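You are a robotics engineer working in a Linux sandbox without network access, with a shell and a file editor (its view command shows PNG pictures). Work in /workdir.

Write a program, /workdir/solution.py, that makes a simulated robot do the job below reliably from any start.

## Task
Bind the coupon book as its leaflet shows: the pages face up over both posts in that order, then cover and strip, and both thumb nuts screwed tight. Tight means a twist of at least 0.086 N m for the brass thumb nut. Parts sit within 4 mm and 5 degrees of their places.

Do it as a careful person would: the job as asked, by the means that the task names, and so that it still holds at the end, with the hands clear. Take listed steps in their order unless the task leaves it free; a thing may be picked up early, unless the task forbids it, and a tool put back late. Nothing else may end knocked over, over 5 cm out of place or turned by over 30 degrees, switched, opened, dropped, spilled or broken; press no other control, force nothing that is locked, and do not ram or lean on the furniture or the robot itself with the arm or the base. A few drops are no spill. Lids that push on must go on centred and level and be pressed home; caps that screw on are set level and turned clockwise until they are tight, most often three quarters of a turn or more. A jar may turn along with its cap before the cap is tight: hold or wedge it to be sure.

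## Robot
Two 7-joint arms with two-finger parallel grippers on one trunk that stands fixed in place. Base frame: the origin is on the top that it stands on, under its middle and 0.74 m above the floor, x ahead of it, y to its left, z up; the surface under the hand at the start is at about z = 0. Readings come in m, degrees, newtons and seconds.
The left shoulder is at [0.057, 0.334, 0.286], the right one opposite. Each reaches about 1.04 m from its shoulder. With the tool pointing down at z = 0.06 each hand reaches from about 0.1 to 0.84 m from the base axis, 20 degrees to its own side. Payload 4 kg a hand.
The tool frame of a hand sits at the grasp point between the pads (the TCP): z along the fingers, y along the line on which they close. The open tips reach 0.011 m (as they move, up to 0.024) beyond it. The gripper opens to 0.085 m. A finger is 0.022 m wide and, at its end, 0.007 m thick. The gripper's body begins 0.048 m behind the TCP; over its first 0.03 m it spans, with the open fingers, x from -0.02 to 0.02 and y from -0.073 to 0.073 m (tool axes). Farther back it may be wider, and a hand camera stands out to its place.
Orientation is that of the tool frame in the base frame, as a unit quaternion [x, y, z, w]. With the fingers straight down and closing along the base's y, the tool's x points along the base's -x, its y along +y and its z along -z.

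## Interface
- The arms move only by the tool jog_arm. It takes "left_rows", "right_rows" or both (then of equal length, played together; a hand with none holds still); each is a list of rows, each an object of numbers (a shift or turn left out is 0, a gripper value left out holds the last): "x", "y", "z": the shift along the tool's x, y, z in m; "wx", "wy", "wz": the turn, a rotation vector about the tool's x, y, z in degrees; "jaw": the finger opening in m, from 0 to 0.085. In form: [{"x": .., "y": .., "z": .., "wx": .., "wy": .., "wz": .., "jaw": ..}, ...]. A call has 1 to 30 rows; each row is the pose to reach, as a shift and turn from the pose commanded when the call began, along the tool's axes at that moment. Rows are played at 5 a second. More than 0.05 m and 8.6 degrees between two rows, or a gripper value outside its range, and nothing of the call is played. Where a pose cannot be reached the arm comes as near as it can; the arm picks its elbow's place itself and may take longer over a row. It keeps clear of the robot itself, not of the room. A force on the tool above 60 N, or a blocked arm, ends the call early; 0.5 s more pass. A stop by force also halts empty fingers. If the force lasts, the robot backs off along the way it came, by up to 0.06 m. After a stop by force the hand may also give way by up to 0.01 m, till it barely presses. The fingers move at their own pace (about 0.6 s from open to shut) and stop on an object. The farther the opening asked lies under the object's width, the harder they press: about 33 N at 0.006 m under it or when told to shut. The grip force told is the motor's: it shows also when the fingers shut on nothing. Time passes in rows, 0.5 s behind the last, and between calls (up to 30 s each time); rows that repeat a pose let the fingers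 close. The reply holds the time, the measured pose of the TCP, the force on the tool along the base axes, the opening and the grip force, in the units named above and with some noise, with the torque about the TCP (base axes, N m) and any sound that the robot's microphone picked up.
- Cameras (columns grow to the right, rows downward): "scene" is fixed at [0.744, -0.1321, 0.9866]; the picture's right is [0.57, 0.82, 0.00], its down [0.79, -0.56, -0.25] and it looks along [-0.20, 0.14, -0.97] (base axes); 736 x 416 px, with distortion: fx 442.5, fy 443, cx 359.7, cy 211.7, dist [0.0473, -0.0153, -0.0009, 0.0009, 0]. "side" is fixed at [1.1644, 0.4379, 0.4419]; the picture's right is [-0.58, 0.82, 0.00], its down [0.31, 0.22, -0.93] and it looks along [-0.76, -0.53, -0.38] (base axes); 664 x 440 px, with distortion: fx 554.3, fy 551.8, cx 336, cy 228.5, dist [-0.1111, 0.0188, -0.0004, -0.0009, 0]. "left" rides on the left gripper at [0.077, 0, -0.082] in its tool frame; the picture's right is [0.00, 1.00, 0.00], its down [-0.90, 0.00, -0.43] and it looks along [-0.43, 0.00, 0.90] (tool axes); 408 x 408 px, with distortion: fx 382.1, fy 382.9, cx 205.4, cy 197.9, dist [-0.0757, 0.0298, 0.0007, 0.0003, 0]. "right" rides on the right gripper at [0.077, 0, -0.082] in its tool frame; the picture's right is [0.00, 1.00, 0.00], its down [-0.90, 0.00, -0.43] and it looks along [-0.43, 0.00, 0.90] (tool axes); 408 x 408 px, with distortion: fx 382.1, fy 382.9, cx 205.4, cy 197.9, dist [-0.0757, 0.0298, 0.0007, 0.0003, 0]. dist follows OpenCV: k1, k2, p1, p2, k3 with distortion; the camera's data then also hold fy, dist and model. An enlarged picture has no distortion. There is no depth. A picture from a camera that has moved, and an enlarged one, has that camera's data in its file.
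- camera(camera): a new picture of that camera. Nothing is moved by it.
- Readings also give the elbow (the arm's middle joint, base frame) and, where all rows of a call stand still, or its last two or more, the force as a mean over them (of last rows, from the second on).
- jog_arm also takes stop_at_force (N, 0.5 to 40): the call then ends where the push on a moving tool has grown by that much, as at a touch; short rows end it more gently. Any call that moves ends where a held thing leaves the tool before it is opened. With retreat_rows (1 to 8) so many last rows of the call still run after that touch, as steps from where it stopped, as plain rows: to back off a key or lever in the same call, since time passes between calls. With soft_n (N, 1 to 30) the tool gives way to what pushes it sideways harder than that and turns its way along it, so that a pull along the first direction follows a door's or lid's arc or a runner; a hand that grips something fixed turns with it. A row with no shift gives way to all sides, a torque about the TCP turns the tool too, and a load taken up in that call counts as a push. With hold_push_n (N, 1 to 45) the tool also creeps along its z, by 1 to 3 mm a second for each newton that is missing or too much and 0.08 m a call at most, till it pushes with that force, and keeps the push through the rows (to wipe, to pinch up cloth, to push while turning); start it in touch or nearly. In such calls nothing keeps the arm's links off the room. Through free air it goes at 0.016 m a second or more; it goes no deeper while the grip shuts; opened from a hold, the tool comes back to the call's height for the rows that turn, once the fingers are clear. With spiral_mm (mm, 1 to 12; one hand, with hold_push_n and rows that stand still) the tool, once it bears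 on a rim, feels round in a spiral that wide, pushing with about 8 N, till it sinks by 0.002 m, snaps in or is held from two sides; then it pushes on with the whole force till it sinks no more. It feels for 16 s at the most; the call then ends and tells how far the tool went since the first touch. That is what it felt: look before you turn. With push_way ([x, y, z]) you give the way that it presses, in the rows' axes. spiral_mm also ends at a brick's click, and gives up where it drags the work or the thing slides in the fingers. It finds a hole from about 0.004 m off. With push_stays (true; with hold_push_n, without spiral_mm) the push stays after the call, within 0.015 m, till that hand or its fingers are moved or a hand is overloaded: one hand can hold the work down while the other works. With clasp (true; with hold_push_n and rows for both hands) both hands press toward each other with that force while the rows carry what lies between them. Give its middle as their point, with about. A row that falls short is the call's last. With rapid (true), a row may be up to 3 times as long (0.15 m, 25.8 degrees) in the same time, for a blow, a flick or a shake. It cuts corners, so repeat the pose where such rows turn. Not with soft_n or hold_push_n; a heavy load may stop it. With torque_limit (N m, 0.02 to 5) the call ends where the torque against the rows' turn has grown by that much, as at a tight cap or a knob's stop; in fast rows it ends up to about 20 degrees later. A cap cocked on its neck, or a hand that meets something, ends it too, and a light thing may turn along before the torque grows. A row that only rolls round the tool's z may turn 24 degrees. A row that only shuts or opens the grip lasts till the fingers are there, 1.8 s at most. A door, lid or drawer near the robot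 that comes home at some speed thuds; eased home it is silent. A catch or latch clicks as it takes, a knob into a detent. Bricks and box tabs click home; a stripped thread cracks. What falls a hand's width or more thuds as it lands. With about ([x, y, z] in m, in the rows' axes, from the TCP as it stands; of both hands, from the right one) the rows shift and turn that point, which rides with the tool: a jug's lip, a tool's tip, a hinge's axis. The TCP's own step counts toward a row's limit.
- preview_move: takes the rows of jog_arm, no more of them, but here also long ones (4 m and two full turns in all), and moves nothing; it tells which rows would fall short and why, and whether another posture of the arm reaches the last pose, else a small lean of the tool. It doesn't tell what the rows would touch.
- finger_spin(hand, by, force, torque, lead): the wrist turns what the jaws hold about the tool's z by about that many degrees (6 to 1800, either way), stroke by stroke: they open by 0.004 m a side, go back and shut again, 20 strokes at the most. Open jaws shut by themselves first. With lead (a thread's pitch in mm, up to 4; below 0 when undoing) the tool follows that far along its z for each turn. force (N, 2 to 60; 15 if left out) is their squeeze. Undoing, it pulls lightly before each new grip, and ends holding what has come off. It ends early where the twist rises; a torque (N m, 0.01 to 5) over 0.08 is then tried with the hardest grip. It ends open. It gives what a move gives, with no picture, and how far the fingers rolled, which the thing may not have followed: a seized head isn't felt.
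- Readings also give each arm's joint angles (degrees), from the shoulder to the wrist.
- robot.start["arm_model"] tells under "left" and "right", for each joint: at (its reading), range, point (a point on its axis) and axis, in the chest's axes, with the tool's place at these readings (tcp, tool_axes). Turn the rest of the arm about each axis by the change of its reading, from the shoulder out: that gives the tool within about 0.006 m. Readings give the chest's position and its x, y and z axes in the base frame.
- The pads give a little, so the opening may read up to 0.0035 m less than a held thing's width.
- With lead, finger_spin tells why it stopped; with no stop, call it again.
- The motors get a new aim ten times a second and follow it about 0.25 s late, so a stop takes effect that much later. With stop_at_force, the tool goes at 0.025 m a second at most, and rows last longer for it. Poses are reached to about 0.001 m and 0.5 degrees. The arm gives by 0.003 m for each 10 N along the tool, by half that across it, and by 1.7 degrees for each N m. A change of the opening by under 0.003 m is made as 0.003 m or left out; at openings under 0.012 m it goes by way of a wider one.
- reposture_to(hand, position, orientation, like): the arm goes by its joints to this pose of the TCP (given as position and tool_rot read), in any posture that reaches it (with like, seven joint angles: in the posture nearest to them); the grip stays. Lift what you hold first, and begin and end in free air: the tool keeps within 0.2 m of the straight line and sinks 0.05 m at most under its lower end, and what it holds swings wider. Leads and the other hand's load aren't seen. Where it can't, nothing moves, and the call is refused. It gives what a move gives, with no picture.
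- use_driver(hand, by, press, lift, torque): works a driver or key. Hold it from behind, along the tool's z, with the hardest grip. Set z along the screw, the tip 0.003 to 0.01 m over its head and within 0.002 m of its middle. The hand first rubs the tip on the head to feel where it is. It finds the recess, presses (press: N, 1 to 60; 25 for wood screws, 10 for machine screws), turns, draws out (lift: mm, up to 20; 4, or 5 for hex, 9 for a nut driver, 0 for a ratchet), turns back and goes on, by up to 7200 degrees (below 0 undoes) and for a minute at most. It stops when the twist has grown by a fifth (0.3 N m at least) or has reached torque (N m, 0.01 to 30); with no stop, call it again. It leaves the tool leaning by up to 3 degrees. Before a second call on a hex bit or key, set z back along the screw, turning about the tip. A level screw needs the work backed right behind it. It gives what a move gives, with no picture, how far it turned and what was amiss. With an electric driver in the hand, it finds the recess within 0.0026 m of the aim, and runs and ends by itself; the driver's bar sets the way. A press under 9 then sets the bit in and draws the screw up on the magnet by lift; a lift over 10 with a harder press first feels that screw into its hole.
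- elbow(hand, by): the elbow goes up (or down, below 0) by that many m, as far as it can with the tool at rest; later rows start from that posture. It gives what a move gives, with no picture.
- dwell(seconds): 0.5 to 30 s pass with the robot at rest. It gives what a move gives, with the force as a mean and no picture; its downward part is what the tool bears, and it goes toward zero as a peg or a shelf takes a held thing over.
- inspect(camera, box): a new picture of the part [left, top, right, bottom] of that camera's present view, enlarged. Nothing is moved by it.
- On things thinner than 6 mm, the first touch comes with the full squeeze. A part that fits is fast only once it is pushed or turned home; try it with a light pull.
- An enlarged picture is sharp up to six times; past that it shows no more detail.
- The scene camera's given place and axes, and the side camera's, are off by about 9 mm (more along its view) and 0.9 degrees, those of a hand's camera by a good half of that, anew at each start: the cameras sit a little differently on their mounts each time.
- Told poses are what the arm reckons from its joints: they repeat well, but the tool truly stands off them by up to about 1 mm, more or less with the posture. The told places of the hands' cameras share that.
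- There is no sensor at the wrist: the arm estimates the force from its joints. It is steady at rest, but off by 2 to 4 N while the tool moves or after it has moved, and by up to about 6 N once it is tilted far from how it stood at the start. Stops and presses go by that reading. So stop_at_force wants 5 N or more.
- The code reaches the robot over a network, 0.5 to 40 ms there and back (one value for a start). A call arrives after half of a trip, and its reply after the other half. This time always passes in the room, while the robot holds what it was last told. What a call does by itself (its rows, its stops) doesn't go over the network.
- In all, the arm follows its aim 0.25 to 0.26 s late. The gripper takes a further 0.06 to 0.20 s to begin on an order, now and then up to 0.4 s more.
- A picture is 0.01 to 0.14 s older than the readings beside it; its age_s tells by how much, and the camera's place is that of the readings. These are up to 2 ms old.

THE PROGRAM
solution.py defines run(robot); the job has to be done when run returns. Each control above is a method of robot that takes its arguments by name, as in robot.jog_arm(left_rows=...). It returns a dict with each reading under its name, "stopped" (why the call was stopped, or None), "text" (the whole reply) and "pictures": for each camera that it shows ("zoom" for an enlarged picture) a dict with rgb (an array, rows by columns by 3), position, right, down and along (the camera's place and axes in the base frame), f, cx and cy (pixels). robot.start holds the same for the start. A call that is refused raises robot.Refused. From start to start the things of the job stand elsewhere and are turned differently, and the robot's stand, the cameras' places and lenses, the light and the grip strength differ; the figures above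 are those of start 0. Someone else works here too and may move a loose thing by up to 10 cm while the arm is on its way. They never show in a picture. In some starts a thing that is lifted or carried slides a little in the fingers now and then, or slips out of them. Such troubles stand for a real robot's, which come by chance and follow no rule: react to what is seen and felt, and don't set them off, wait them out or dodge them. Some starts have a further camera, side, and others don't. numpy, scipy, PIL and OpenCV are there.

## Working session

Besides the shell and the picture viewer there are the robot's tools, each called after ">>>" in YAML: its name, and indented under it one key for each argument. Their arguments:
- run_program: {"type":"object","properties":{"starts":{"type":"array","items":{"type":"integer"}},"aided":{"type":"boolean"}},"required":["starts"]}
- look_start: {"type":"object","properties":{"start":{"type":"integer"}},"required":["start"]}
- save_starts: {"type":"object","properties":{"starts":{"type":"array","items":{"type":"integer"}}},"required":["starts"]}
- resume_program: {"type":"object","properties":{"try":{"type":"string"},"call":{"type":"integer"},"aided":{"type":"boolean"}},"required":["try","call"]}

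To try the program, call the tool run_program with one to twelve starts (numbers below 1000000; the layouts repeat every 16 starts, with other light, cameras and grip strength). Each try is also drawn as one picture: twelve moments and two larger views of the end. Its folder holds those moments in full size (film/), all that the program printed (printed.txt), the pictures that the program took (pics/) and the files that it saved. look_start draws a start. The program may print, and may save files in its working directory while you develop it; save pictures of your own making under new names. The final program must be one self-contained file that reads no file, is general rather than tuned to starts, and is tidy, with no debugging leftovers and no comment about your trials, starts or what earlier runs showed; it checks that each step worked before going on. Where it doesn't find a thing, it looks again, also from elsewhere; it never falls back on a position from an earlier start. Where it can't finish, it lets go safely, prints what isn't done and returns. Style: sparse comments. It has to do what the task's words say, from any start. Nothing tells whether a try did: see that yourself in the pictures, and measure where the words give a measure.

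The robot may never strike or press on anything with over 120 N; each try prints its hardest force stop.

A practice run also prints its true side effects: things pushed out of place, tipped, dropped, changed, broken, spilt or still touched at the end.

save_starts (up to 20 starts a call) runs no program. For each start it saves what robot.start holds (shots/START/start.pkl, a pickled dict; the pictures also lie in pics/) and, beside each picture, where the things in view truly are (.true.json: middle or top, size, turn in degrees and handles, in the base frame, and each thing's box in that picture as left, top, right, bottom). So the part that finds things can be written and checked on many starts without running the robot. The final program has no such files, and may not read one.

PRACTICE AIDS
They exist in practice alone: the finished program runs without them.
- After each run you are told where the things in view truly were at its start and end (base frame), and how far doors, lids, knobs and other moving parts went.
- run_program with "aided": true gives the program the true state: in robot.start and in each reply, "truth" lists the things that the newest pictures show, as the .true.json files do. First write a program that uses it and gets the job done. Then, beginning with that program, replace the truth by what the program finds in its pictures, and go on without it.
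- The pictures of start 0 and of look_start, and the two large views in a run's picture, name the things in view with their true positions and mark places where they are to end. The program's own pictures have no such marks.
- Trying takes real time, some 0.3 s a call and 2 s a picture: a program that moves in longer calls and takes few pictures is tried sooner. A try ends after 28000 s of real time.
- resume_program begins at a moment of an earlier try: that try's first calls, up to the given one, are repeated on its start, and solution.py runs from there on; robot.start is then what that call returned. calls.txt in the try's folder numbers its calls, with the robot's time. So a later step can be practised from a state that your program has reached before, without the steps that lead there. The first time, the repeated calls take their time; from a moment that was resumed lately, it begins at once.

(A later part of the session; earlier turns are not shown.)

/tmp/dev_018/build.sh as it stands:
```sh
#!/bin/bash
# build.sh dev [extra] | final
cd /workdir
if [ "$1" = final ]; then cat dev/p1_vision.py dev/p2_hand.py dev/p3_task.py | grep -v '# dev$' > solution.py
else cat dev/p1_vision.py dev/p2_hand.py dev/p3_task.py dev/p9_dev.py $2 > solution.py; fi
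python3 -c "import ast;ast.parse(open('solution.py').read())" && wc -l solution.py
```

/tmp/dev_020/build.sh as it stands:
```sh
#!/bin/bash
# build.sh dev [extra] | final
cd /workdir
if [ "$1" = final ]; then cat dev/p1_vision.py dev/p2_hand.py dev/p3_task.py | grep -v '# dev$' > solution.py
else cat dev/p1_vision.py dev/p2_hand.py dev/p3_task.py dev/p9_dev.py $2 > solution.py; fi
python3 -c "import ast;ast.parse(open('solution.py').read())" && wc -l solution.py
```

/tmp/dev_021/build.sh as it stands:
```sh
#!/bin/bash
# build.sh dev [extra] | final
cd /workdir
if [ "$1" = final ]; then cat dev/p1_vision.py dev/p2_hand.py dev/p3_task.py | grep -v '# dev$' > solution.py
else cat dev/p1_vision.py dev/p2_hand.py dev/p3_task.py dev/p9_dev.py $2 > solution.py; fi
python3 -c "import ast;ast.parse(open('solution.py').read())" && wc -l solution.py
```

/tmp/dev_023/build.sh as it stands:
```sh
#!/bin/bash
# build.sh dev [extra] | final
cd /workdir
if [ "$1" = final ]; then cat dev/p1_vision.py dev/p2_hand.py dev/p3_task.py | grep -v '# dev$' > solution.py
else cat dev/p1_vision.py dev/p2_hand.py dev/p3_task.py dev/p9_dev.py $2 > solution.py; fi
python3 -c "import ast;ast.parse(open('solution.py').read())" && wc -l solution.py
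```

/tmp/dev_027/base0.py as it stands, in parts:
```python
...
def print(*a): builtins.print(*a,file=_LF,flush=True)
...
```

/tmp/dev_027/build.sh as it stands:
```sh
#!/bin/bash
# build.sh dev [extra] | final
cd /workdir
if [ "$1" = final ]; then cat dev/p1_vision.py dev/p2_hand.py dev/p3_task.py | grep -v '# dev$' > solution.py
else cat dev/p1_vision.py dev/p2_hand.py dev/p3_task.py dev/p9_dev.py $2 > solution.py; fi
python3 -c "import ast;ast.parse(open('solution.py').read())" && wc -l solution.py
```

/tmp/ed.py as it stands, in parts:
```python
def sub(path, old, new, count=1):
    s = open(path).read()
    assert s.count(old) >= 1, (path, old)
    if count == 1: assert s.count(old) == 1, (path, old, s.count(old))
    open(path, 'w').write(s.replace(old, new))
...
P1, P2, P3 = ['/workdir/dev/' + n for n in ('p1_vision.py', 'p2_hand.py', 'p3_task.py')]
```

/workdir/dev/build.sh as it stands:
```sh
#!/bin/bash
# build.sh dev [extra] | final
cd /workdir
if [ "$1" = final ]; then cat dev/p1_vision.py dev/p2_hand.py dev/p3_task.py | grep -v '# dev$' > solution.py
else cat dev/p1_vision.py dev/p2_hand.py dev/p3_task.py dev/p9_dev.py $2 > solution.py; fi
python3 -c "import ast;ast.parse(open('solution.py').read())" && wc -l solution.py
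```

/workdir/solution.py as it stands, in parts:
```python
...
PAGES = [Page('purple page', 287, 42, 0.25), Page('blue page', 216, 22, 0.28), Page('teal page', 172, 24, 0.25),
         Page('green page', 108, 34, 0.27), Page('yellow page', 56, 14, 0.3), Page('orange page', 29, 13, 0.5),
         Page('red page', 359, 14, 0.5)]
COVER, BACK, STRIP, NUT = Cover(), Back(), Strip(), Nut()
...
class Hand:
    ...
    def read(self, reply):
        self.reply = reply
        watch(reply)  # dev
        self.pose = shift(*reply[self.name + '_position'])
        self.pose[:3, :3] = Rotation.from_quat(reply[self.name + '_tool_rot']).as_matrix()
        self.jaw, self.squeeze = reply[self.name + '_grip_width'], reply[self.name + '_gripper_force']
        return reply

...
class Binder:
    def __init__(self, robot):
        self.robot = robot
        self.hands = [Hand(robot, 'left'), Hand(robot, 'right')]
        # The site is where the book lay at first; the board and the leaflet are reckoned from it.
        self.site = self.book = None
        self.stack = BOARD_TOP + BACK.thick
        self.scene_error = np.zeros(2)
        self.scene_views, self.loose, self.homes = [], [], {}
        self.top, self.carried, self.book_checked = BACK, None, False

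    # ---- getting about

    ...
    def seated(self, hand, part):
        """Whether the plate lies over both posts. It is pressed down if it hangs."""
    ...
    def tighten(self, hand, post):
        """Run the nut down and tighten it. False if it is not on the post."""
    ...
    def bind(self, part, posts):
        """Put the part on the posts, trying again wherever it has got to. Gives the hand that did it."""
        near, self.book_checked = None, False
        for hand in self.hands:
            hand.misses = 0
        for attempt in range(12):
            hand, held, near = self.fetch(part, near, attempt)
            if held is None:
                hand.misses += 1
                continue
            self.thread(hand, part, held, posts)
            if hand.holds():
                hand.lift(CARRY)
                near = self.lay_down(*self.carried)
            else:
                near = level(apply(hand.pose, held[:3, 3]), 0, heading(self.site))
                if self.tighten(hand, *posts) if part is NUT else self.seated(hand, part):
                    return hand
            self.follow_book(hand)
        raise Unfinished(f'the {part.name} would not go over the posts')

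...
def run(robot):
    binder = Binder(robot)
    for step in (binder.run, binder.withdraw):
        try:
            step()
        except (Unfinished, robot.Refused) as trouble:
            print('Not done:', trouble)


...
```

View /workdir/t.png

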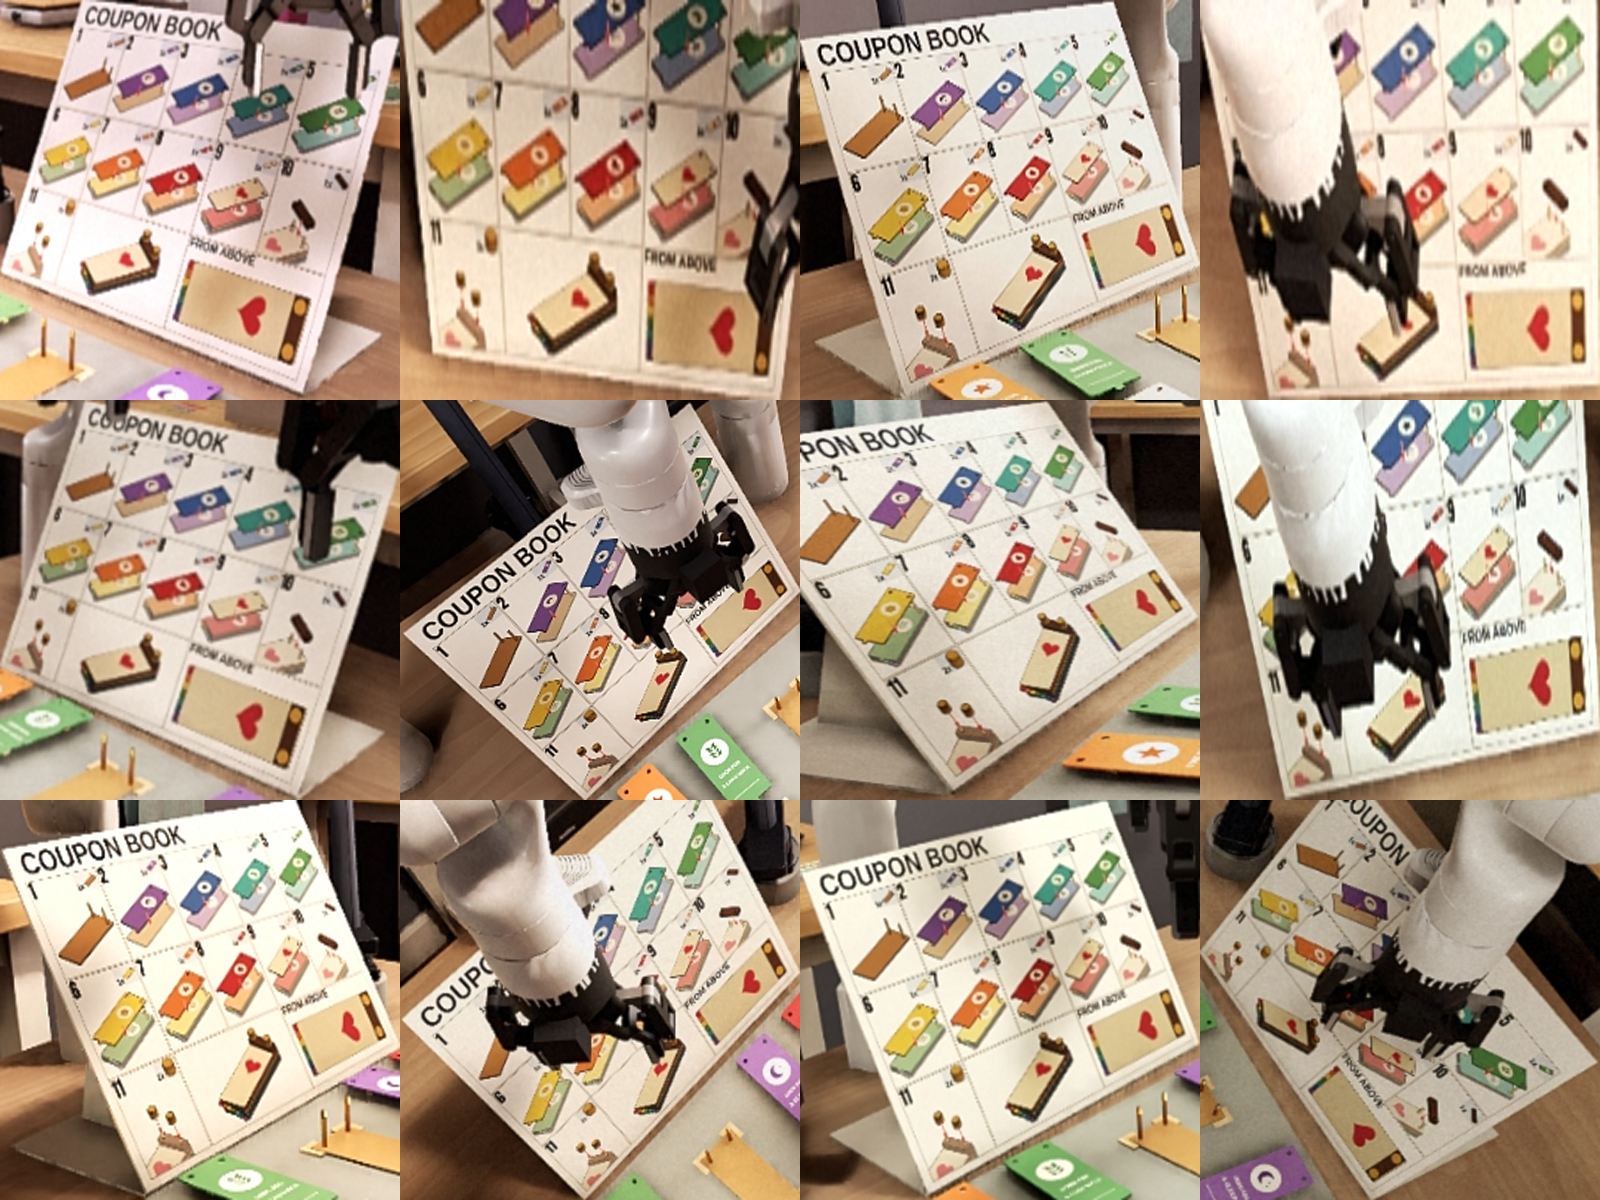

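```bash
cd /workdir; cat /tmp/ed.py; cat > /tmp/e1.py <<'E'
exec(open('/tmp/ed.py').read())
sub(P3, """        self.top, self.carried, self.book_checked = BACK, None, False
""", """        self.top, self.carried, self.book_checked = BACK, None, False
        self.to_do = PAGES + [COVER, STRIP, NUT, NUT]
""")
sub(P3, """                if self.tighten(hand, *posts) if part is NUT else self.seated(hand, part):
                    return hand
""", """                if self.tighten(hand, *posts) if part is NUT else self.seated(hand, part):
                    self.to_do.remove(part)
                    return hand
""")
sub(P3, """            print('Not done:', trouble)
""", """            print('Stopped:', trouble)
    if binder.to_do:
        print('Not bound:', ', '.join(part.name for part in binder.to_do))
""")
E
python3 /tmp/e1.py; dev/build.sh final
cat > /tmp/unused.py <<'E'
import ast,re,collections
src=open('/workdir/solution.py').read(); tree=ast.parse(src)
words=collections.Counter(re.findall(r'[A-Za-z_]\w*',src))
for n in ast.walk(tree):
    if isinstance(n,(ast.FunctionDef,ast.ClassDef)) and words[n.name]<2: print('unused def',n.name)
    if isinstance(n,ast.FunctionDef):
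        st={x.id for x in ast.walk(n) if isinstance(x,ast.Name) and isinstance(x.ctx,ast.Store)}|{a.arg for a in n.args.args}
        ld={x.id for x in ast.walk(n) if isinstance(x,ast.Name) and isinstance(x.ctx,ast.Load)}
        u=st-ld-{'self','_'}
        if u: print(n.lineno,n.name,u)
for n in tree.body:
    if isinstance(n,ast.Assign):
        for x in ast.walk(n):
            if isinstance(x,ast.Name) and isinstance(x.ctx,ast.Store) and words[x.id]<2: print('unused const',x.id)
ats={x.attr for x in ast.walk(tree) if isinstance(x,ast.Attribute) and isinstance(x.ctx,ast.Store)}
atl={x.attr for x in ast.walk(tree) if isinstance(x,ast.Attribute) and isinstance(x.ctx,ast.Load)}
print('attrs never read',ats-atl)
print('long',[(i+1,len(l)) for i,l in enumerate(src.split('\n')) if len(l)>122])
print([w for w in ('note','watch','keep_picture','open','truth','pickle') if words[w]])
E
python3 /tmp/unused.py; grep -n "open" solution.py | head; grep -c "#" solution.py; grep -n "#" solution.py
```

```text
def sub(path, old, new, count=1):
    s = open(path).read()
    assert s.count(old) >= 1, (path, old)
    if count == 1: assert s.count(old) == 1, (path, old, s.count(old))
    open(path, 'w').write(s.replace(old, new))
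def between(path, start, end, new):
    s = open(path).read()
    a = s.index(start); b = s.index(end, a)
    open(path, 'w').write(s[:a] + new + s[b:])
P1, P2, P3 = ['/workdir/dev/' + n for n in ('p1_vision.py', 'p2_hand.py', 'p3_task.py')]
1489 solution.py
203 edges {'eye', 'pixel'}
268 edges {'pixel'}
attrs never read set()
long []
['open']
291:    """How far the fingertips stand beyond the TCP at this opening."""
883:        """Bring the open hand over point for a look, but not so near the leaflet that its camera could brush it."""
1086:                return self.open_end_down(hand, T, views)
1114:    def open_end_down(self, hand, T, views):
1124:                # The book hides this end: it is the open one unless the other is.
1145:        G, opening = grasp.pose, grasp.width + 11 * MM
1147:        if not self.travel(hand, G @ shift(z=-back_off), jaw=opening):
1155:        # The open fingers are shorter: go as deep as they will be when shut, to feel the ground.
1156:        growth = tip_reach(grasp.width) - tip_reach(opening)
24
17:# ---------------------------------------------------------------- poses
73:# ---------------------------------------------------------------- parts
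199:        # The corners lie in the jig's blocks.
280:# Bottom to top, as the leaflet has them: name, hue, its spread, least saturation.
288:# ---------------------------------------------------------------- seeing
450:# ---------------------------------------------------------------- moving
658:# ---------------------------------------------------------------- the job
661:# With a tip, the part is not yet fit for the posts: it is laid down again, the hand tipped so many degrees.
786:    # A sheet that lies flat is only caught by the corners of the pads.
800:        # With an end propped up or hemmed in, it is first moved by its sides.
815:    # In a tight place any grip will do to move it out.
836:        # The site is where the book lay at first; the board and the leaflet are reckoned from it.
844:    # ---- getting about
916:            # Only a box's top counts, and standing just above it is no fault.
927:    # ---- finding
1124:                # The book hides this end: it is the open one unless the other is.
1133:    # ---- picking up
1155:        # The open fingers are shorter: go as deep as they will be when shut, to feel the ground.
1192:            # The fingers hide its sides, so its distance can't be seen.
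1211:                # Tipped outward the wrist would straighten, and tipped inward reach its end.
1246:    # ---- binding
1307:            # A nut is never lifted again: if the thread has hold of it, the book would come along.
1327:        # The thread taking hold may end the first push early.
1468:        # The second nut may have taken some load off the first.
```

```bash
cd /workdir; dev/build.sh dev; rm -rf /tmp/dev_028; cp -r dev /tmp/dev_028; df -h /workdir | tail -1
```

```text
1535 solution.py
/dev/vda        252G  5.5G   76G   7% /
```

>>> run_program:
  starts: [20000,31201,42402,53603,64804,76005,87206,98407,109608,120809,132010,143211]

```text
start 20000: the program ran to its end; ended at 1021 s after 426 calls; force stops 0; side effects: none; picture: runs/029_start20000/film.png
truly, at the start (base frame, m): purple coupon page middle [0.504, 0.167, 0.019], turned 43.0 degrees; blue coupon page middle [0.379, -0.195, 0.019], turned 48.0 degrees; teal coupon page middle [0.69, 0.116, 0.019], turned 47.0 degrees; green coupon page middle [0.328, -0.01, 0.019], turned 42.0 degrees; yellow coupon page middle [0.622, 0.049, 0.019], turned 42.0 degrees; orange coupon page middle [0.261, -0.077, 0.019], turned 47.0 degrees; red coupon page middle [0.572, 0.235, 0.019], turned 48.0 degrees; cream heart cover middle [0.443, -0.125, 0.02], turned 47.0 degrees; walnut binding strip middle [0.553, -0.109, 0.013], turned -66.0 degrees; brass thumb nut middle [0.488, -0.071, 0.015], turned 95.0 degrees; brass thumb nut middle [0.533, -0.013, 0.015], turned -31.0 degrees; coupon book board middle [0.474, 0.021, 0.009], turned 45.0 degrees; coupon book back middle [0.453, 0.042, 0.027], turned 45.0 degrees; coupon book leaflet middle [0.284, 0.242, 0.133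], turned 47.0 degrees
truly, at the end (base frame, m): purple coupon page middle [0.456, 0.041, 0.013], turned 46.0 degrees; blue coupon page middle [0.455, 0.04, 0.015], turned 45.0 degrees; teal coupon page middle [0.456, 0.041, 0.017], turned 46.0 degrees; green coupon page middle [0.455, 0.04, 0.019], turned 45.0 degrees; yellow coupon page middle [0.456, 0.041, 0.021], turned 46.0 degrees; orange coupon page middle [0.455, 0.04, 0.023], turned 45.0 degrees; red coupon page middle [0.455, 0.04, 0.025], turned 45.0 degrees; cream heart cover middle [0.452, 0.043, 0.027], turned 45.0 degrees; walnut binding strip middle [0.41, 0.085, 0.033], turned -135.0 degrees; brass thumb nut middle [0.397, 0.072, 0.043], turned -15.0 degrees; brass thumb nut middle [0.424, 0.099, 0.043], turned 144.0 degrees; coupon book leaflet middle [0.284, 0.242, 0.133], turned 47.0 degrees

start 31201: the program ran to its end; ended at 1019 s after 414 calls; force stops 0; side effects: none; picture: runs/029_start31201/film.png
truly, at the start (base frame, m): purple coupon page middle [0.504, 0.167, 0.019], turned 43.0 degrees; blue coupon page middle [0.379, -0.195, 0.019], turned 48.0 degrees; teal coupon page middle [0.69, 0.116, 0.019], turned 47.0 degrees; green coupon page middle [0.328, -0.01, 0.019], turned 42.0 degrees; yellow coupon page middle [0.622, 0.049, 0.019], turned 42.0 degrees; orange coupon page middle [0.261, -0.077, 0.019], turned 47.0 degrees; red coupon page middle [0.572, 0.235, 0.019], turned 48.0 degrees; cream heart cover middle [0.443, -0.125, 0.02], turned 47.0 degrees; walnut binding strip middle [0.512, -0.059, 0.013], turned -113.0 degrees; brass thumb nut middle [0.583, -0.002, 0.015], turned 11.0 degrees; brass thumb nut middle [0.576, -0.088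, 0.015], turned 144.0 degrees; coupon book leaflet middle [0.233, 0.245, 0.133], turned 45.0 degrees; coupon book back middle [0.453, 0.042, 0.027], turned 45.0 degrees; coupon book board middle [0.474, 0.021, 0.009], turned 45.0 degrees
truly, at the end (base frame, m): purple coupon page middle [0.456, 0.039, 0.013], turned 45.0 degrees; blue coupon page middle [0.456, 0.039, 0.015], turned 45.0 degrees; teal coupon page middle [0.456, 0.039, 0.017], turned 45.0 degrees; green coupon page middle [0.455, 0.039, 0.019], turned 45.0 degrees; yellow coupon page middle [0.455, 0.039, 0.021], turned 45.0 degrees; orange coupon page middle [0.456, 0.039, 0.023], turned 45.0 degrees; red coupon page middle [0.455, 0.039, 0.025], turned 45.0 degrees; cream heart cover middle [0.453, 0.042, 0.027], turned 45.0 degrees; walnut binding strip middle [0.41, 0.084, 0.033], turned -135.0 degrees; brass thumb nut middle [0.424, 0.098, 0.043], turned -91.0 degrees; brass thumb nut middle [0.397, 0.071, 0.043], turned 36.0 degrees; coupon book leaflet middle [0.233, 0.245, 0.133], turned 45.0 degrees

start 42402: the program ran to its end; ended at 980 s after 412 calls; force stops 0; side effects: none; picture: runs/029_start42402/film.png
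truly, at the start (base frame, m): purple coupon page middle [0.389, 0.225, 0.019], turned 88.0 degrees; blue coupon page middle [0.555, -0.12, 0.019], turned 93.0 degrees; teal coupon page middle [0.556, 0.32, 0.019], turned 92.0 degrees; green coupon page middle [0.388, -0.025, 0.019], turned 87.0 degrees; yellow coupon page middle [0.556, 0.225, 0.019], turned 87.0 degrees; orange coupon page middle [0.388, -0.12, 0.019], turned 92.0 degrees; red coupon page middle [0.389, 0.32, 0.019], turned 93.0 degrees; cream heart cover middle [0.552, -0.025, 0.02], turned 92.0 degrees; walnut binding strip middle [0.628, 0.089, 0.013], turned 73.0 degrees; brass thumb nut middle [0.543, 0.127, 0.015], turned -4.0 degrees; brass thumb nut middle [0.564, 0.41, 0.015], turned 165.0 degrees; coupon book leaflet middle [0.176, 0.037, 0.133], turned 95.0 degrees; coupon book back middle [0.44, 0.1, 0.027], turned 90.0 degrees; coupon book board middle [0.47, 0.1, 0.009], turned 90.0 degrees
truly, at the end (base frame, m): purple coupon page middle [0.444, 0.101, 0.013], turned 91.0 degrees; blue coupon page middle [0.444, 0.101, 0.015], turned 91.0 degrees; teal coupon page middle [0.444, 0.1, 0.017], turned 91.0 degrees; green coupon page middle [0.444, 0.1, 0.019], turned 90.0 degrees; yellow coupon page middle [0.445, 0.1, 0.021], turned 91.0 degrees; orange coupon page middle [0.444, 0.1, 0.023], turned 90.0 degrees; red coupon page middle [0.445, 0.101, 0.025], turned 91.0 degrees; cream heart cover middle [0.441, 0.101, 0.027], turned 91.0 degrees; walnut binding strip middle [0.381, 0.1, 0.033], turned 90.0 degrees; brass thumb nut middle [0.381, 0.119, 0.043], turned 6.0 degrees; brass thumb nut middle [0.381, 0.081, 0.043], turned 142.0 degrees

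start 53603: the program ran to its end; ended at 985 s after 409 calls; force stops 0; side effects: none; picture: runs/029_start53603/film.png
truly, at the start (base frame, m): purple coupon page middle [0.388, 0.225, 0.019], turned 88.0 degrees; blue coupon page middle [0.555, -0.12, 0.019], turned 93.0 degrees; teal coupon page middle [0.555, 0.32, 0.019], turned 92.0 degrees; green coupon page middle [0.388, -0.025, 0.019], turned 87.0 degrees; yellow coupon page middle [0.555, 0.225, 0.019], turned 87.0 degrees; orange coupon page middle [0.388, -0.12, 0.019], turned 92.0 degrees; red coupon page middle [0.388, 0.32, 0.019], turned 93.0 degrees; cream heart cover middle [0.552, -0.025, 0.02], turned 92.0 degrees; walnut binding strip middle [0.583, 0.083, 0.013], turned 164.0 degrees; brass thumb nut middle [0.623, 0.035, 0.015], turned 10.0 degrees; brass thumb nut middle [0.557, 0.165, 0.015], turned 35.0 degrees; coupon book leaflet middle [0.174, 0.023, 0.133], turned 96.0 degrees; coupon book back middle [0.44, 0.1, 0.027], turned 90.0 degrees; coupon book board middle [0.47, 0.1, 0.009], turned 90.0 degrees
truly, at the end (base frame, m): purple coupon page middle [0.445, 0.101, 0.013], turned 90.0 degrees; blue coupon page middle [0.445, 0.1, 0.015], turned 90.0 degrees; teal coupon page middle [0.445, 0.1, 0.017], turned 90.0 degrees; green coupon page middle [0.445, 0.1, 0.019], turned 90.0 degrees; yellow coupon page middle [0.445, 0.1, 0.021], turned 90.0 degrees; orange coupon page middle [0.445, 0.101, 0.023], turned 90.0 degrees; red coupon page middle [0.445, 0.101, 0.025], turned 90.0 degrees; cream heart cover middle [0.441, 0.1, 0.027], turned 90.0 degrees; walnut binding strip middle [0.381, 0.1, 0.033], turned -90.0 degrees; brass thumb nut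 middle [0.381, 0.081, 0.043], turned 37.0 degrees; brass thumb nut middle [0.381, 0.119, 0.043], turned 52.0 degrees

start 64804: the program ran to its end; ended at 1042 s after 433 calls; force stops 0; side effects: none; picture: runs/029_start64804/film.png
truly, at the start (base frame, m): purple coupon page middle [0.328, 0.01, 0.019], turned 133.0 degrees; blue coupon page middle [0.69, -0.116, 0.019], turned 138.0 degrees; teal coupon page middle [0.379, 0.195, 0.019], turned 137.0 degrees; green coupon page middle [0.505, -0.167, 0.019], turned 132.0 degrees; yellow coupon page middle [0.446, 0.128, 0.019], turned 132.0 degrees; orange coupon page middle [0.572, -0.234, 0.019], turned 137.0 degrees; red coupon page middle [0.26, 0.077, 0.019], turned 138.0 degrees; cream heart cover middle [0.62, -0.051, 0.02], turned 137.0 degrees; walnut binding strip middle [0.566, 0.033, 0.013], turned 59.0 degrees; brass thumb nut middle [0.553, 0.099, 0.015], turned -169.0 degrees; brass thumb nut middle [0.695, 0.011, 0.006], turned 146.0 degrees; coupon book leaflet middle [0.241, -0.183, 0.133], turned 135.0 degrees; coupon book back middle [0.453, -0.042, 0.027], turned 135.0 degrees; coupon book board middle [0.474, -0.021, 0.009], turned 135.0 degrees
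truly, at the end (base frame, m): purple coupon page middle [0.456, -0.04, 0.013], turned 135.0 degrees; blue coupon page middle [0.455, -0.039, 0.015], turned 135.0 degrees; teal coupon page middle [0.456, -0.04, 0.017], turned 134.0 degrees; green coupon page middle [0.455, -0.04, 0.019], turned 135.0 degrees; yellow coupon page middle [0.455, -0.04, 0.021], turned 135.0 degrees; orange coupon page middle [0.455, -0.039, 0.023], turned 135.0 degrees; red coupon page middle [0.455, -0.039, 0.025], turned 135.0 degrees; cream heart cover middle [0.453, -0.043, 0.027], turned 135.0 degrees; walnut binding strip middle [0.41, -0.085, 0.033], turned 135.0 degrees; brass thumb nut middle [0.397, -0.072, 0.043], turned -99.0 degrees; brass thumb nut middle [0.424, -0.098, 0.043], turned 82.0 degrees; coupon book leaflet middle [0.241, -0.183, 0.133], turned 135.0 degrees

start 76005: the program ran to its end; ended at 1095 s after 472 calls; force stops 0; side effects: none; picture: runs/029_start76005/film.png
truly, at the start (base frame, m): purple coupon page middle [0.504, 0.167, 0.019], turned 43.0 degrees; blue coupon page middle [0.379, -0.195, 0.019], turned 48.0 degrees; teal coupon page middle [0.69, 0.116, 0.019], turned 47.0 degrees; green coupon page middle [0.328, -0.01, 0.019], turned 42.0 degrees; yellow coupon page middle [0.622, 0.049, 0.019], turned 42.0 degrees; orange coupon page middle [0.261, -0.077, 0.019], turned 47.0 degrees; red coupon page middle [0.572, 0.235, 0.019], turned 48.0 degrees; cream heart cover middle [0.443, -0.125, 0.02], turned 47.0 degrees; walnut binding strip middle [0.601, -0.104, 0.008], turned 48.0 degrees; brass thumb nut middle [0.383, -0.281, 0.015], turned -104.0 degrees; brass thumb nut middle [0.462, -0.068, 0.015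], turned 109.0 degrees; coupon book leaflet middle [0.269, 0.238, 0.133], turned 48.0 degrees; coupon book board middle [0.474, 0.021, 0.009], turned 45.0 degrees; coupon book back middle [0.453, 0.042, 0.027], turned 45.0 degrees
truly, at the end (base frame, m): purple coupon page middle [0.457, 0.041, 0.013], turned 47.0 degrees; blue coupon page middle [0.457, 0.041, 0.015], turned 47.0 degrees; teal coupon page middle [0.457, 0.04, 0.017], turned 47.0 degrees; green coupon page middle [0.456, 0.039, 0.019], turned 45.0 degrees; yellow coupon page middle [0.456, 0.04, 0.021], turned 45.0 degrees; orange coupon page middle [0.456, 0.04, 0.023], turned 46.0 degrees; red coupon page middle [0.456, 0.04, 0.025], turned 45.0 degrees; cream heart cover middle [0.453, 0.043, 0.027], turned 46.0 degrees; walnut binding strip middle [0.41, 0.084, 0.033], turned -134.0 degrees; brass thumb nut middle [0.397, 0.071, 0.043], turned 164.0 degrees; brass thumb nut middle [0.424, 0.098, 0.043], turned 8.0 degrees; coupon book leaflet middle [0.269, 0.238, 0.133], turned 48.0 degrees

start 87206: the program ran to its end; ended at 1101 s after 442 calls; force stops 0; side effects: none; picture: runs/029_start87206/film.png
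truly, at the start (base frame, m): purple coupon page middle [0.504, 0.167, 0.019], turned 43.0 degrees; blue coupon page middle [0.379, -0.195, 0.019], turned 48.0 degrees; teal coupon page middle [0.69, 0.116, 0.019], turned 47.0 degrees; green coupon page middle [0.328, -0.01, 0.019], turned 42.0 degrees; yellow coupon page middle [0.622, 0.049, 0.019], turned 42.0 degrees; orange coupon page middle [0.261, -0.077, 0.019], turned 47.0 degrees; red coupon page middle [0.572, 0.235, 0.019], turned 48.0 degrees; cream heart cover middle [0.443, -0.125, 0.02], turned 47.0 degrees; walnut binding strip middle [0.511, -0.05, 0.013], turned -121.0 degrees; brass thumb nut middle [0.581, 0.0, 0.015], turned -134.0 degrees; brass thumb nut middle [0.547, -0.132, 0.015], turned -14.0 degrees; coupon book board middle [0.474, 0.021, 0.009], turned 45.0 degrees; coupon book back middle [0.453, 0.042, 0.027], turned 45.0 degrees; coupon book leaflet middle [0.238, 0.19, 0.133], turned 44.0 degrees
truly, at the end (base frame, m): purple coupon page middle [0.455, 0.041, 0.013], turned 45.0 degrees; blue coupon page middle [0.455, 0.041, 0.015], turned 45.0 degrees; teal coupon page middle [0.454, 0.041, 0.017], turned 45.0 degrees; green coupon page middle [0.455, 0.041, 0.019], turned 45.0 degrees; yellow coupon page middle [0.455, 0.041, 0.021], turned 45.0 degrees; orange coupon page middle [0.455, 0.041, 0.023], turned 45.0 degrees; red coupon page middle [0.455, 0.041, 0.025], turned 45.0 degrees; cream heart cover middle [0.452, 0.044, 0.027], turned 45.0 degrees; walnut binding strip middle [0.41, 0.086, 0.033], turned -135.0 degrees; brass thumb nut middle [0.424, 0.099, 0.043], turned -149.0 degrees; brass thumb nut middle [0.397, 0.073, 0.043], turned -102.0 degrees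; coupon book leaflet middle [0.238, 0.19, 0.133], turned 44.0 degrees

start 98407: the program ran to its end; ended at 1207 s after 552 calls; force stops 0; side effects: none; picture: runs/029_start98407/film.png
truly, at the start (base frame, m): purple coupon page middle [0.328, 0.01, 0.019], turned 133.0 degrees; blue coupon page middle [0.69, -0.116, 0.019], turned 138.0 degrees; teal coupon page middle [0.379, 0.195, 0.019], turned 137.0 degrees; green coupon page middle [0.505, -0.167, 0.019], turned 132.0 degrees; yellow coupon page middle [0.446, 0.128, 0.019], turned 132.0 degrees; orange coupon page middle [0.572, -0.234, 0.019], turned 137.0 degrees; red coupon page middle [0.26, 0.077, 0.019], turned 138.0 degrees; cream heart cover middle [0.62, -0.051, 0.02], turned 137.0 degrees; walnut binding strip middle [0.527, 0.085, 0.013], turned 83.0 degrees; brass thumb nut middle [0.762, -0.119, 0.015], turned -37.0 degrees; brass thumb nut middle [0.573, -0.019, 0.015], turned 95.0 degrees; coupon book back middle [0.453, -0.042, 0.027], turned 135.0 degrees; coupon book board middle [0.474, -0.021, 0.009], turned 135.0 degrees; coupon book leaflet middle [0.26, -0.226, 0.133], turned 133.0 degrees
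truly, at the end (base frame, m): purple coupon page middle [0.456, -0.039, 0.013], turned 135.0 degrees; blue coupon page middle [0.455, -0.039, 0.015], turned 136.0 degrees; teal coupon page middle [0.456, -0.039, 0.017], turned 135.0 degrees; green coupon page middle [0.456, -0.039, 0.019], turned 135.0 degrees; yellow coupon page middle [0.456, -0.039, 0.021], turned 135.0 degrees; orange coupon page middle [0.455, -0.039, 0.023], turned 135.0 degrees; red coupon page middle [0.455, -0.039, 0.025], turned 135.0 degrees; cream heart cover middle [0.453, -0.042, 0.027], turned 134.0 degrees; walnut binding strip middle [0.41, -0.084, 0.033], turned 135.0 degrees; brass thumb nut middle [0.424, -0.097, 0.043], turned 112.0 degrees; brass thumb nut middle [0.397, -0.07, 0.043], turned 176.0 degrees; coupon book leaflet middle [0.26, -0.226, 0.133], turned 133.0 degrees

start 109608: the program ran to its end; ended at 1145 s after 510 calls; force stops 0; side effects: none; picture: runs/029_start109608/film.png
truly, at the start (base frame, m): purple coupon page middle [0.389, 0.225, 0.019], turned 88.0 degrees; blue coupon page middle [0.555, -0.12, 0.019], turned 93.0 degrees; teal coupon page middle [0.556, 0.32, 0.019], turned 92.0 degrees; green coupon page middle [0.388, -0.025, 0.019], turned 87.0 degrees; yellow coupon page middle [0.556, 0.225, 0.019], turned 87.0 degrees; orange coupon page middle [0.388, -0.12, 0.019], turned 92.0 degrees; red coupon page middle [0.389, 0.32, 0.019], turned 93.0 degrees; cream heart cover middle [0.552, -0.025, 0.02], turned 92.0 degrees; walnut binding strip middle [0.59, 0.046, 0.013], turned -41.0 degrees; brass thumb nut middle [0.529, 0.052, 0.015], turned 95.0 degrees; brass thumb nut middle [0.653, 0.213, 0.006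], turned 167.0 degrees; coupon book leaflet middle [0.17, 0.034, 0.133], turned 89.0 degrees; coupon book back middle [0.44, 0.1, 0.027], turned 90.0 degrees; coupon book board middle [0.47, 0.1, 0.009], turned 90.0 degrees
truly, at the end (base frame, m): purple coupon page middle [0.444, 0.1, 0.013], turned 90.0 degrees; blue coupon page middle [0.444, 0.1, 0.015], turned 90.0 degrees; teal coupon page middle [0.444, 0.1, 0.017], turned 90.0 degrees; green coupon page middle [0.443, 0.1, 0.019], turned 90.0 degrees; yellow coupon page middle [0.443, 0.101, 0.021], turned 90.0 degrees; orange coupon page middle [0.444, 0.1, 0.023], turned 91.0 degrees; red coupon page middle [0.443, 0.1, 0.025], turned 90.0 degrees; cream heart cover middle [0.44, 0.1, 0.027], turned 90.0 degrees; walnut binding strip middle [0.38, 0.1, 0.033], turned 90.0 degrees; brass thumb nut middle [0.38, 0.119, 0.043], turned 127.0 degrees; brass thumb nut middle [0.38, 0.081, 0.043], turned 147.0 degrees

start 120809: the program ran to its end; ended at 985 s after 410 calls; force stops 0; side effects: none; picture: runs/029_start120809/film.png
truly, at the start (base frame, m): purple coupon page middle [0.389, 0.225, 0.019], turned 88.0 degrees; blue coupon page middle [0.555, -0.12, 0.019], turned 93.0 degrees; teal coupon page middle [0.556, 0.32, 0.019], turned 92.0 degrees; green coupon page middle [0.388, -0.025, 0.019], turned 87.0 degrees; yellow coupon page middle [0.556, 0.225, 0.019], turned 87.0 degrees; orange coupon page middle [0.388, -0.12, 0.019], turned 92.0 degrees; red coupon page middle [0.389, 0.32, 0.019], turned 93.0 degrees; cream heart cover middle [0.552, -0.025, 0.02], turned 92.0 degrees; walnut binding strip middle [0.56, 0.159, 0.013], turned -25.0 degrees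; brass thumb nut middle [0.573, 0.108, 0.015], turned 1.0 degrees; brass thumb nut middle [0.532, 0.054, 0.015], turned -99.0 degrees; coupon book leaflet middle [0.156, 0.03, 0.133], turned 90.0 degrees; coupon book back middle [0.44, 0.1, 0.027], turned 90.0 degrees; coupon book board middle [0.47, 0.1, 0.009], turned 90.0 degrees
truly, at the end (base frame, m): purple coupon page middle [0.444, 0.099, 0.013], turned 90.0 degrees; blue coupon page middle [0.444, 0.1, 0.015], turned 90.0 degrees; teal coupon page middle [0.443, 0.099, 0.017], turned 90.0 degrees; green coupon page middle [0.443, 0.1, 0.019], turned 90.0 degrees; yellow coupon page middle [0.444, 0.099, 0.021], turned 90.0 degrees; orange coupon page middle [0.444, 0.099, 0.023], turned 90.0 degrees; red coupon page middle [0.444, 0.099, 0.025], turned 90.0 degrees; cream heart cover middle [0.44, 0.099, 0.027], turned 90.0 degrees; walnut binding strip middle [0.38, 0.099, 0.033], turned 90.0 degrees; brass thumb nut middle [0.38, 0.081, 0.043], turned 30.0 degrees; brass thumb nut middle [0.38, 0.119, 0.043], turned -68.0 degrees

start 132010: the program ran to its end; ended at 1137 s after 480 calls; force stops 0; side effects: none; picture: runs/029_start132010/film.png
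truly, at the start (base frame, m): purple coupon page middle [0.504, 0.167, 0.019], turned 43.0 degrees; blue coupon page middle [0.379, -0.195, 0.019], turned 48.0 degrees; teal coupon page middle [0.69, 0.116, 0.019], turned 47.0 degrees; green coupon page middle [0.328, -0.01, 0.019], turned 42.0 degrees; yellow coupon page middle [0.622, 0.049, 0.019], turned 42.0 degrees; orange coupon page middle [0.261, -0.077, 0.019], turned 47.0 degrees; red coupon page middle [0.572, 0.235, 0.019], turned 48.0 degrees; cream heart cover middle [0.443, -0.125, 0.02], turned 47.0 degrees; walnut binding strip middle [0.549, -0.141, 0.013], turned 153.0 degrees; brass thumb nut middle [0.602, -0.035, 0.015], turned -38.0 degrees; brass thumb nut middle [0.606, -0.102, 0.007], turned 42.0 degrees; coupon book leaflet middle [0.224, 0.251, 0.133], turned 44.0 degrees; coupon book back middle [0.453, 0.042, 0.027], turned 45.0 degrees; coupon book board middle [0.474, 0.021, 0.009], turned 45.0 degrees
truly, at the end (base frame, m): purple coupon page middle [0.456, 0.039, 0.013], turned 45.0 degrees; blue coupon page middle [0.456, 0.039, 0.015], turned 45.0 degrees; teal coupon page middle [0.455, 0.039, 0.017], turned 45.0 degrees; green coupon page middle [0.455, 0.039, 0.019], turned 45.0 degrees; yellow coupon page middle [0.455, 0.039, 0.021], turned 45.0 degrees; orange coupon page middle [0.455, 0.039, 0.023], turned 45.0 degrees; red coupon page middle [0.455, 0.039, 0.025], turned 45.0 degrees; cream heart cover middle [0.453, 0.042, 0.027], turned 45.0 degrees; walnut binding strip middle [0.41, 0.084, 0.033], turned 45.0 degrees; brass thumb nut middle [0.424, 0.098, 0.043], turned -142.0 degrees; brass thumb nut middle [0.397, 0.071, 0.043], turned -67.0 degrees;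 coupon book leaflet middle [0.224, 0.251, 0.133], turned 44.0 degrees

start 143211: the program ran to its end; ended at 1011 s after 416 calls; force stops 0; side effects: none; picture: runs/029_start143211/film.png
truly, at the start (base frame, m): purple coupon page middle [0.292, 0.045, 0.019], turned 133.0 degrees; blue coupon page middle [0.654, -0.081, 0.019], turned 138.0 degrees; teal coupon page middle [0.343, 0.23, 0.019], turned 137.0 degrees; green coupon page middle [0.469, -0.132, 0.019], turned 132.0 degrees; yellow coupon page middle [0.411, 0.163, 0.019], turned 132.0 degrees; orange coupon page middle [0.536, -0.199, 0.019], turned 137.0 degrees; red coupon page middle [0.225, 0.112, 0.019], turned 138.0 degrees; cream heart cover middle [0.585, -0.016, 0.02], turned 137.0 degrees; walnut binding strip middle [0.549, 0.117, 0.013], turned -10.0 degrees; brass thumb nut middle [0.526, 0.037, 0.015], turned -109.0 degrees; brass thumb nut middle [0.495, 0.052, 0.015], turned -96.0 degrees; coupon book back middle [0.417, -0.007, 0.027], turned 135.0 degrees; coupon book leaflet middle [0.23, -0.192, 0.133], turned 139.0 degrees; coupon book board middle [0.438, 0.014, 0.009], turned 135.0 degrees
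truly, at the end (base frame, m): purple coupon page middle [0.419, -0.005, 0.013], turned 135.0 degrees; blue coupon page middle [0.419, -0.004, 0.015], turned 135.0 degrees; teal coupon page middle [0.42, -0.005, 0.017], turned 135.0 degrees; green coupon page middle [0.419, -0.004, 0.019], turned 135.0 degrees; yellow coupon page middle [0.42, -0.005, 0.021], turned 135.0 degrees; orange coupon page middle [0.419, -0.004, 0.023], turned 136.0 degrees; red coupon page middle [0.419, -0.005, 0.025], turned 135.0 degrees; cream heart cover middle [0.416, -0.007, 0.027], turned 135.0 degrees; walnut binding strip middle [0.374, -0.05, 0.033], turned 135.0 degrees; brass thumb nut middle [0.388, -0.063, 0.043], turned -43.0 degrees; brass thumb nut middle [0.361, -0.036, 0.043], turned 43.0 degrees; coupon book leaflet middle [0.23, -0.192, 0.133], turned 139.0 degrees
```

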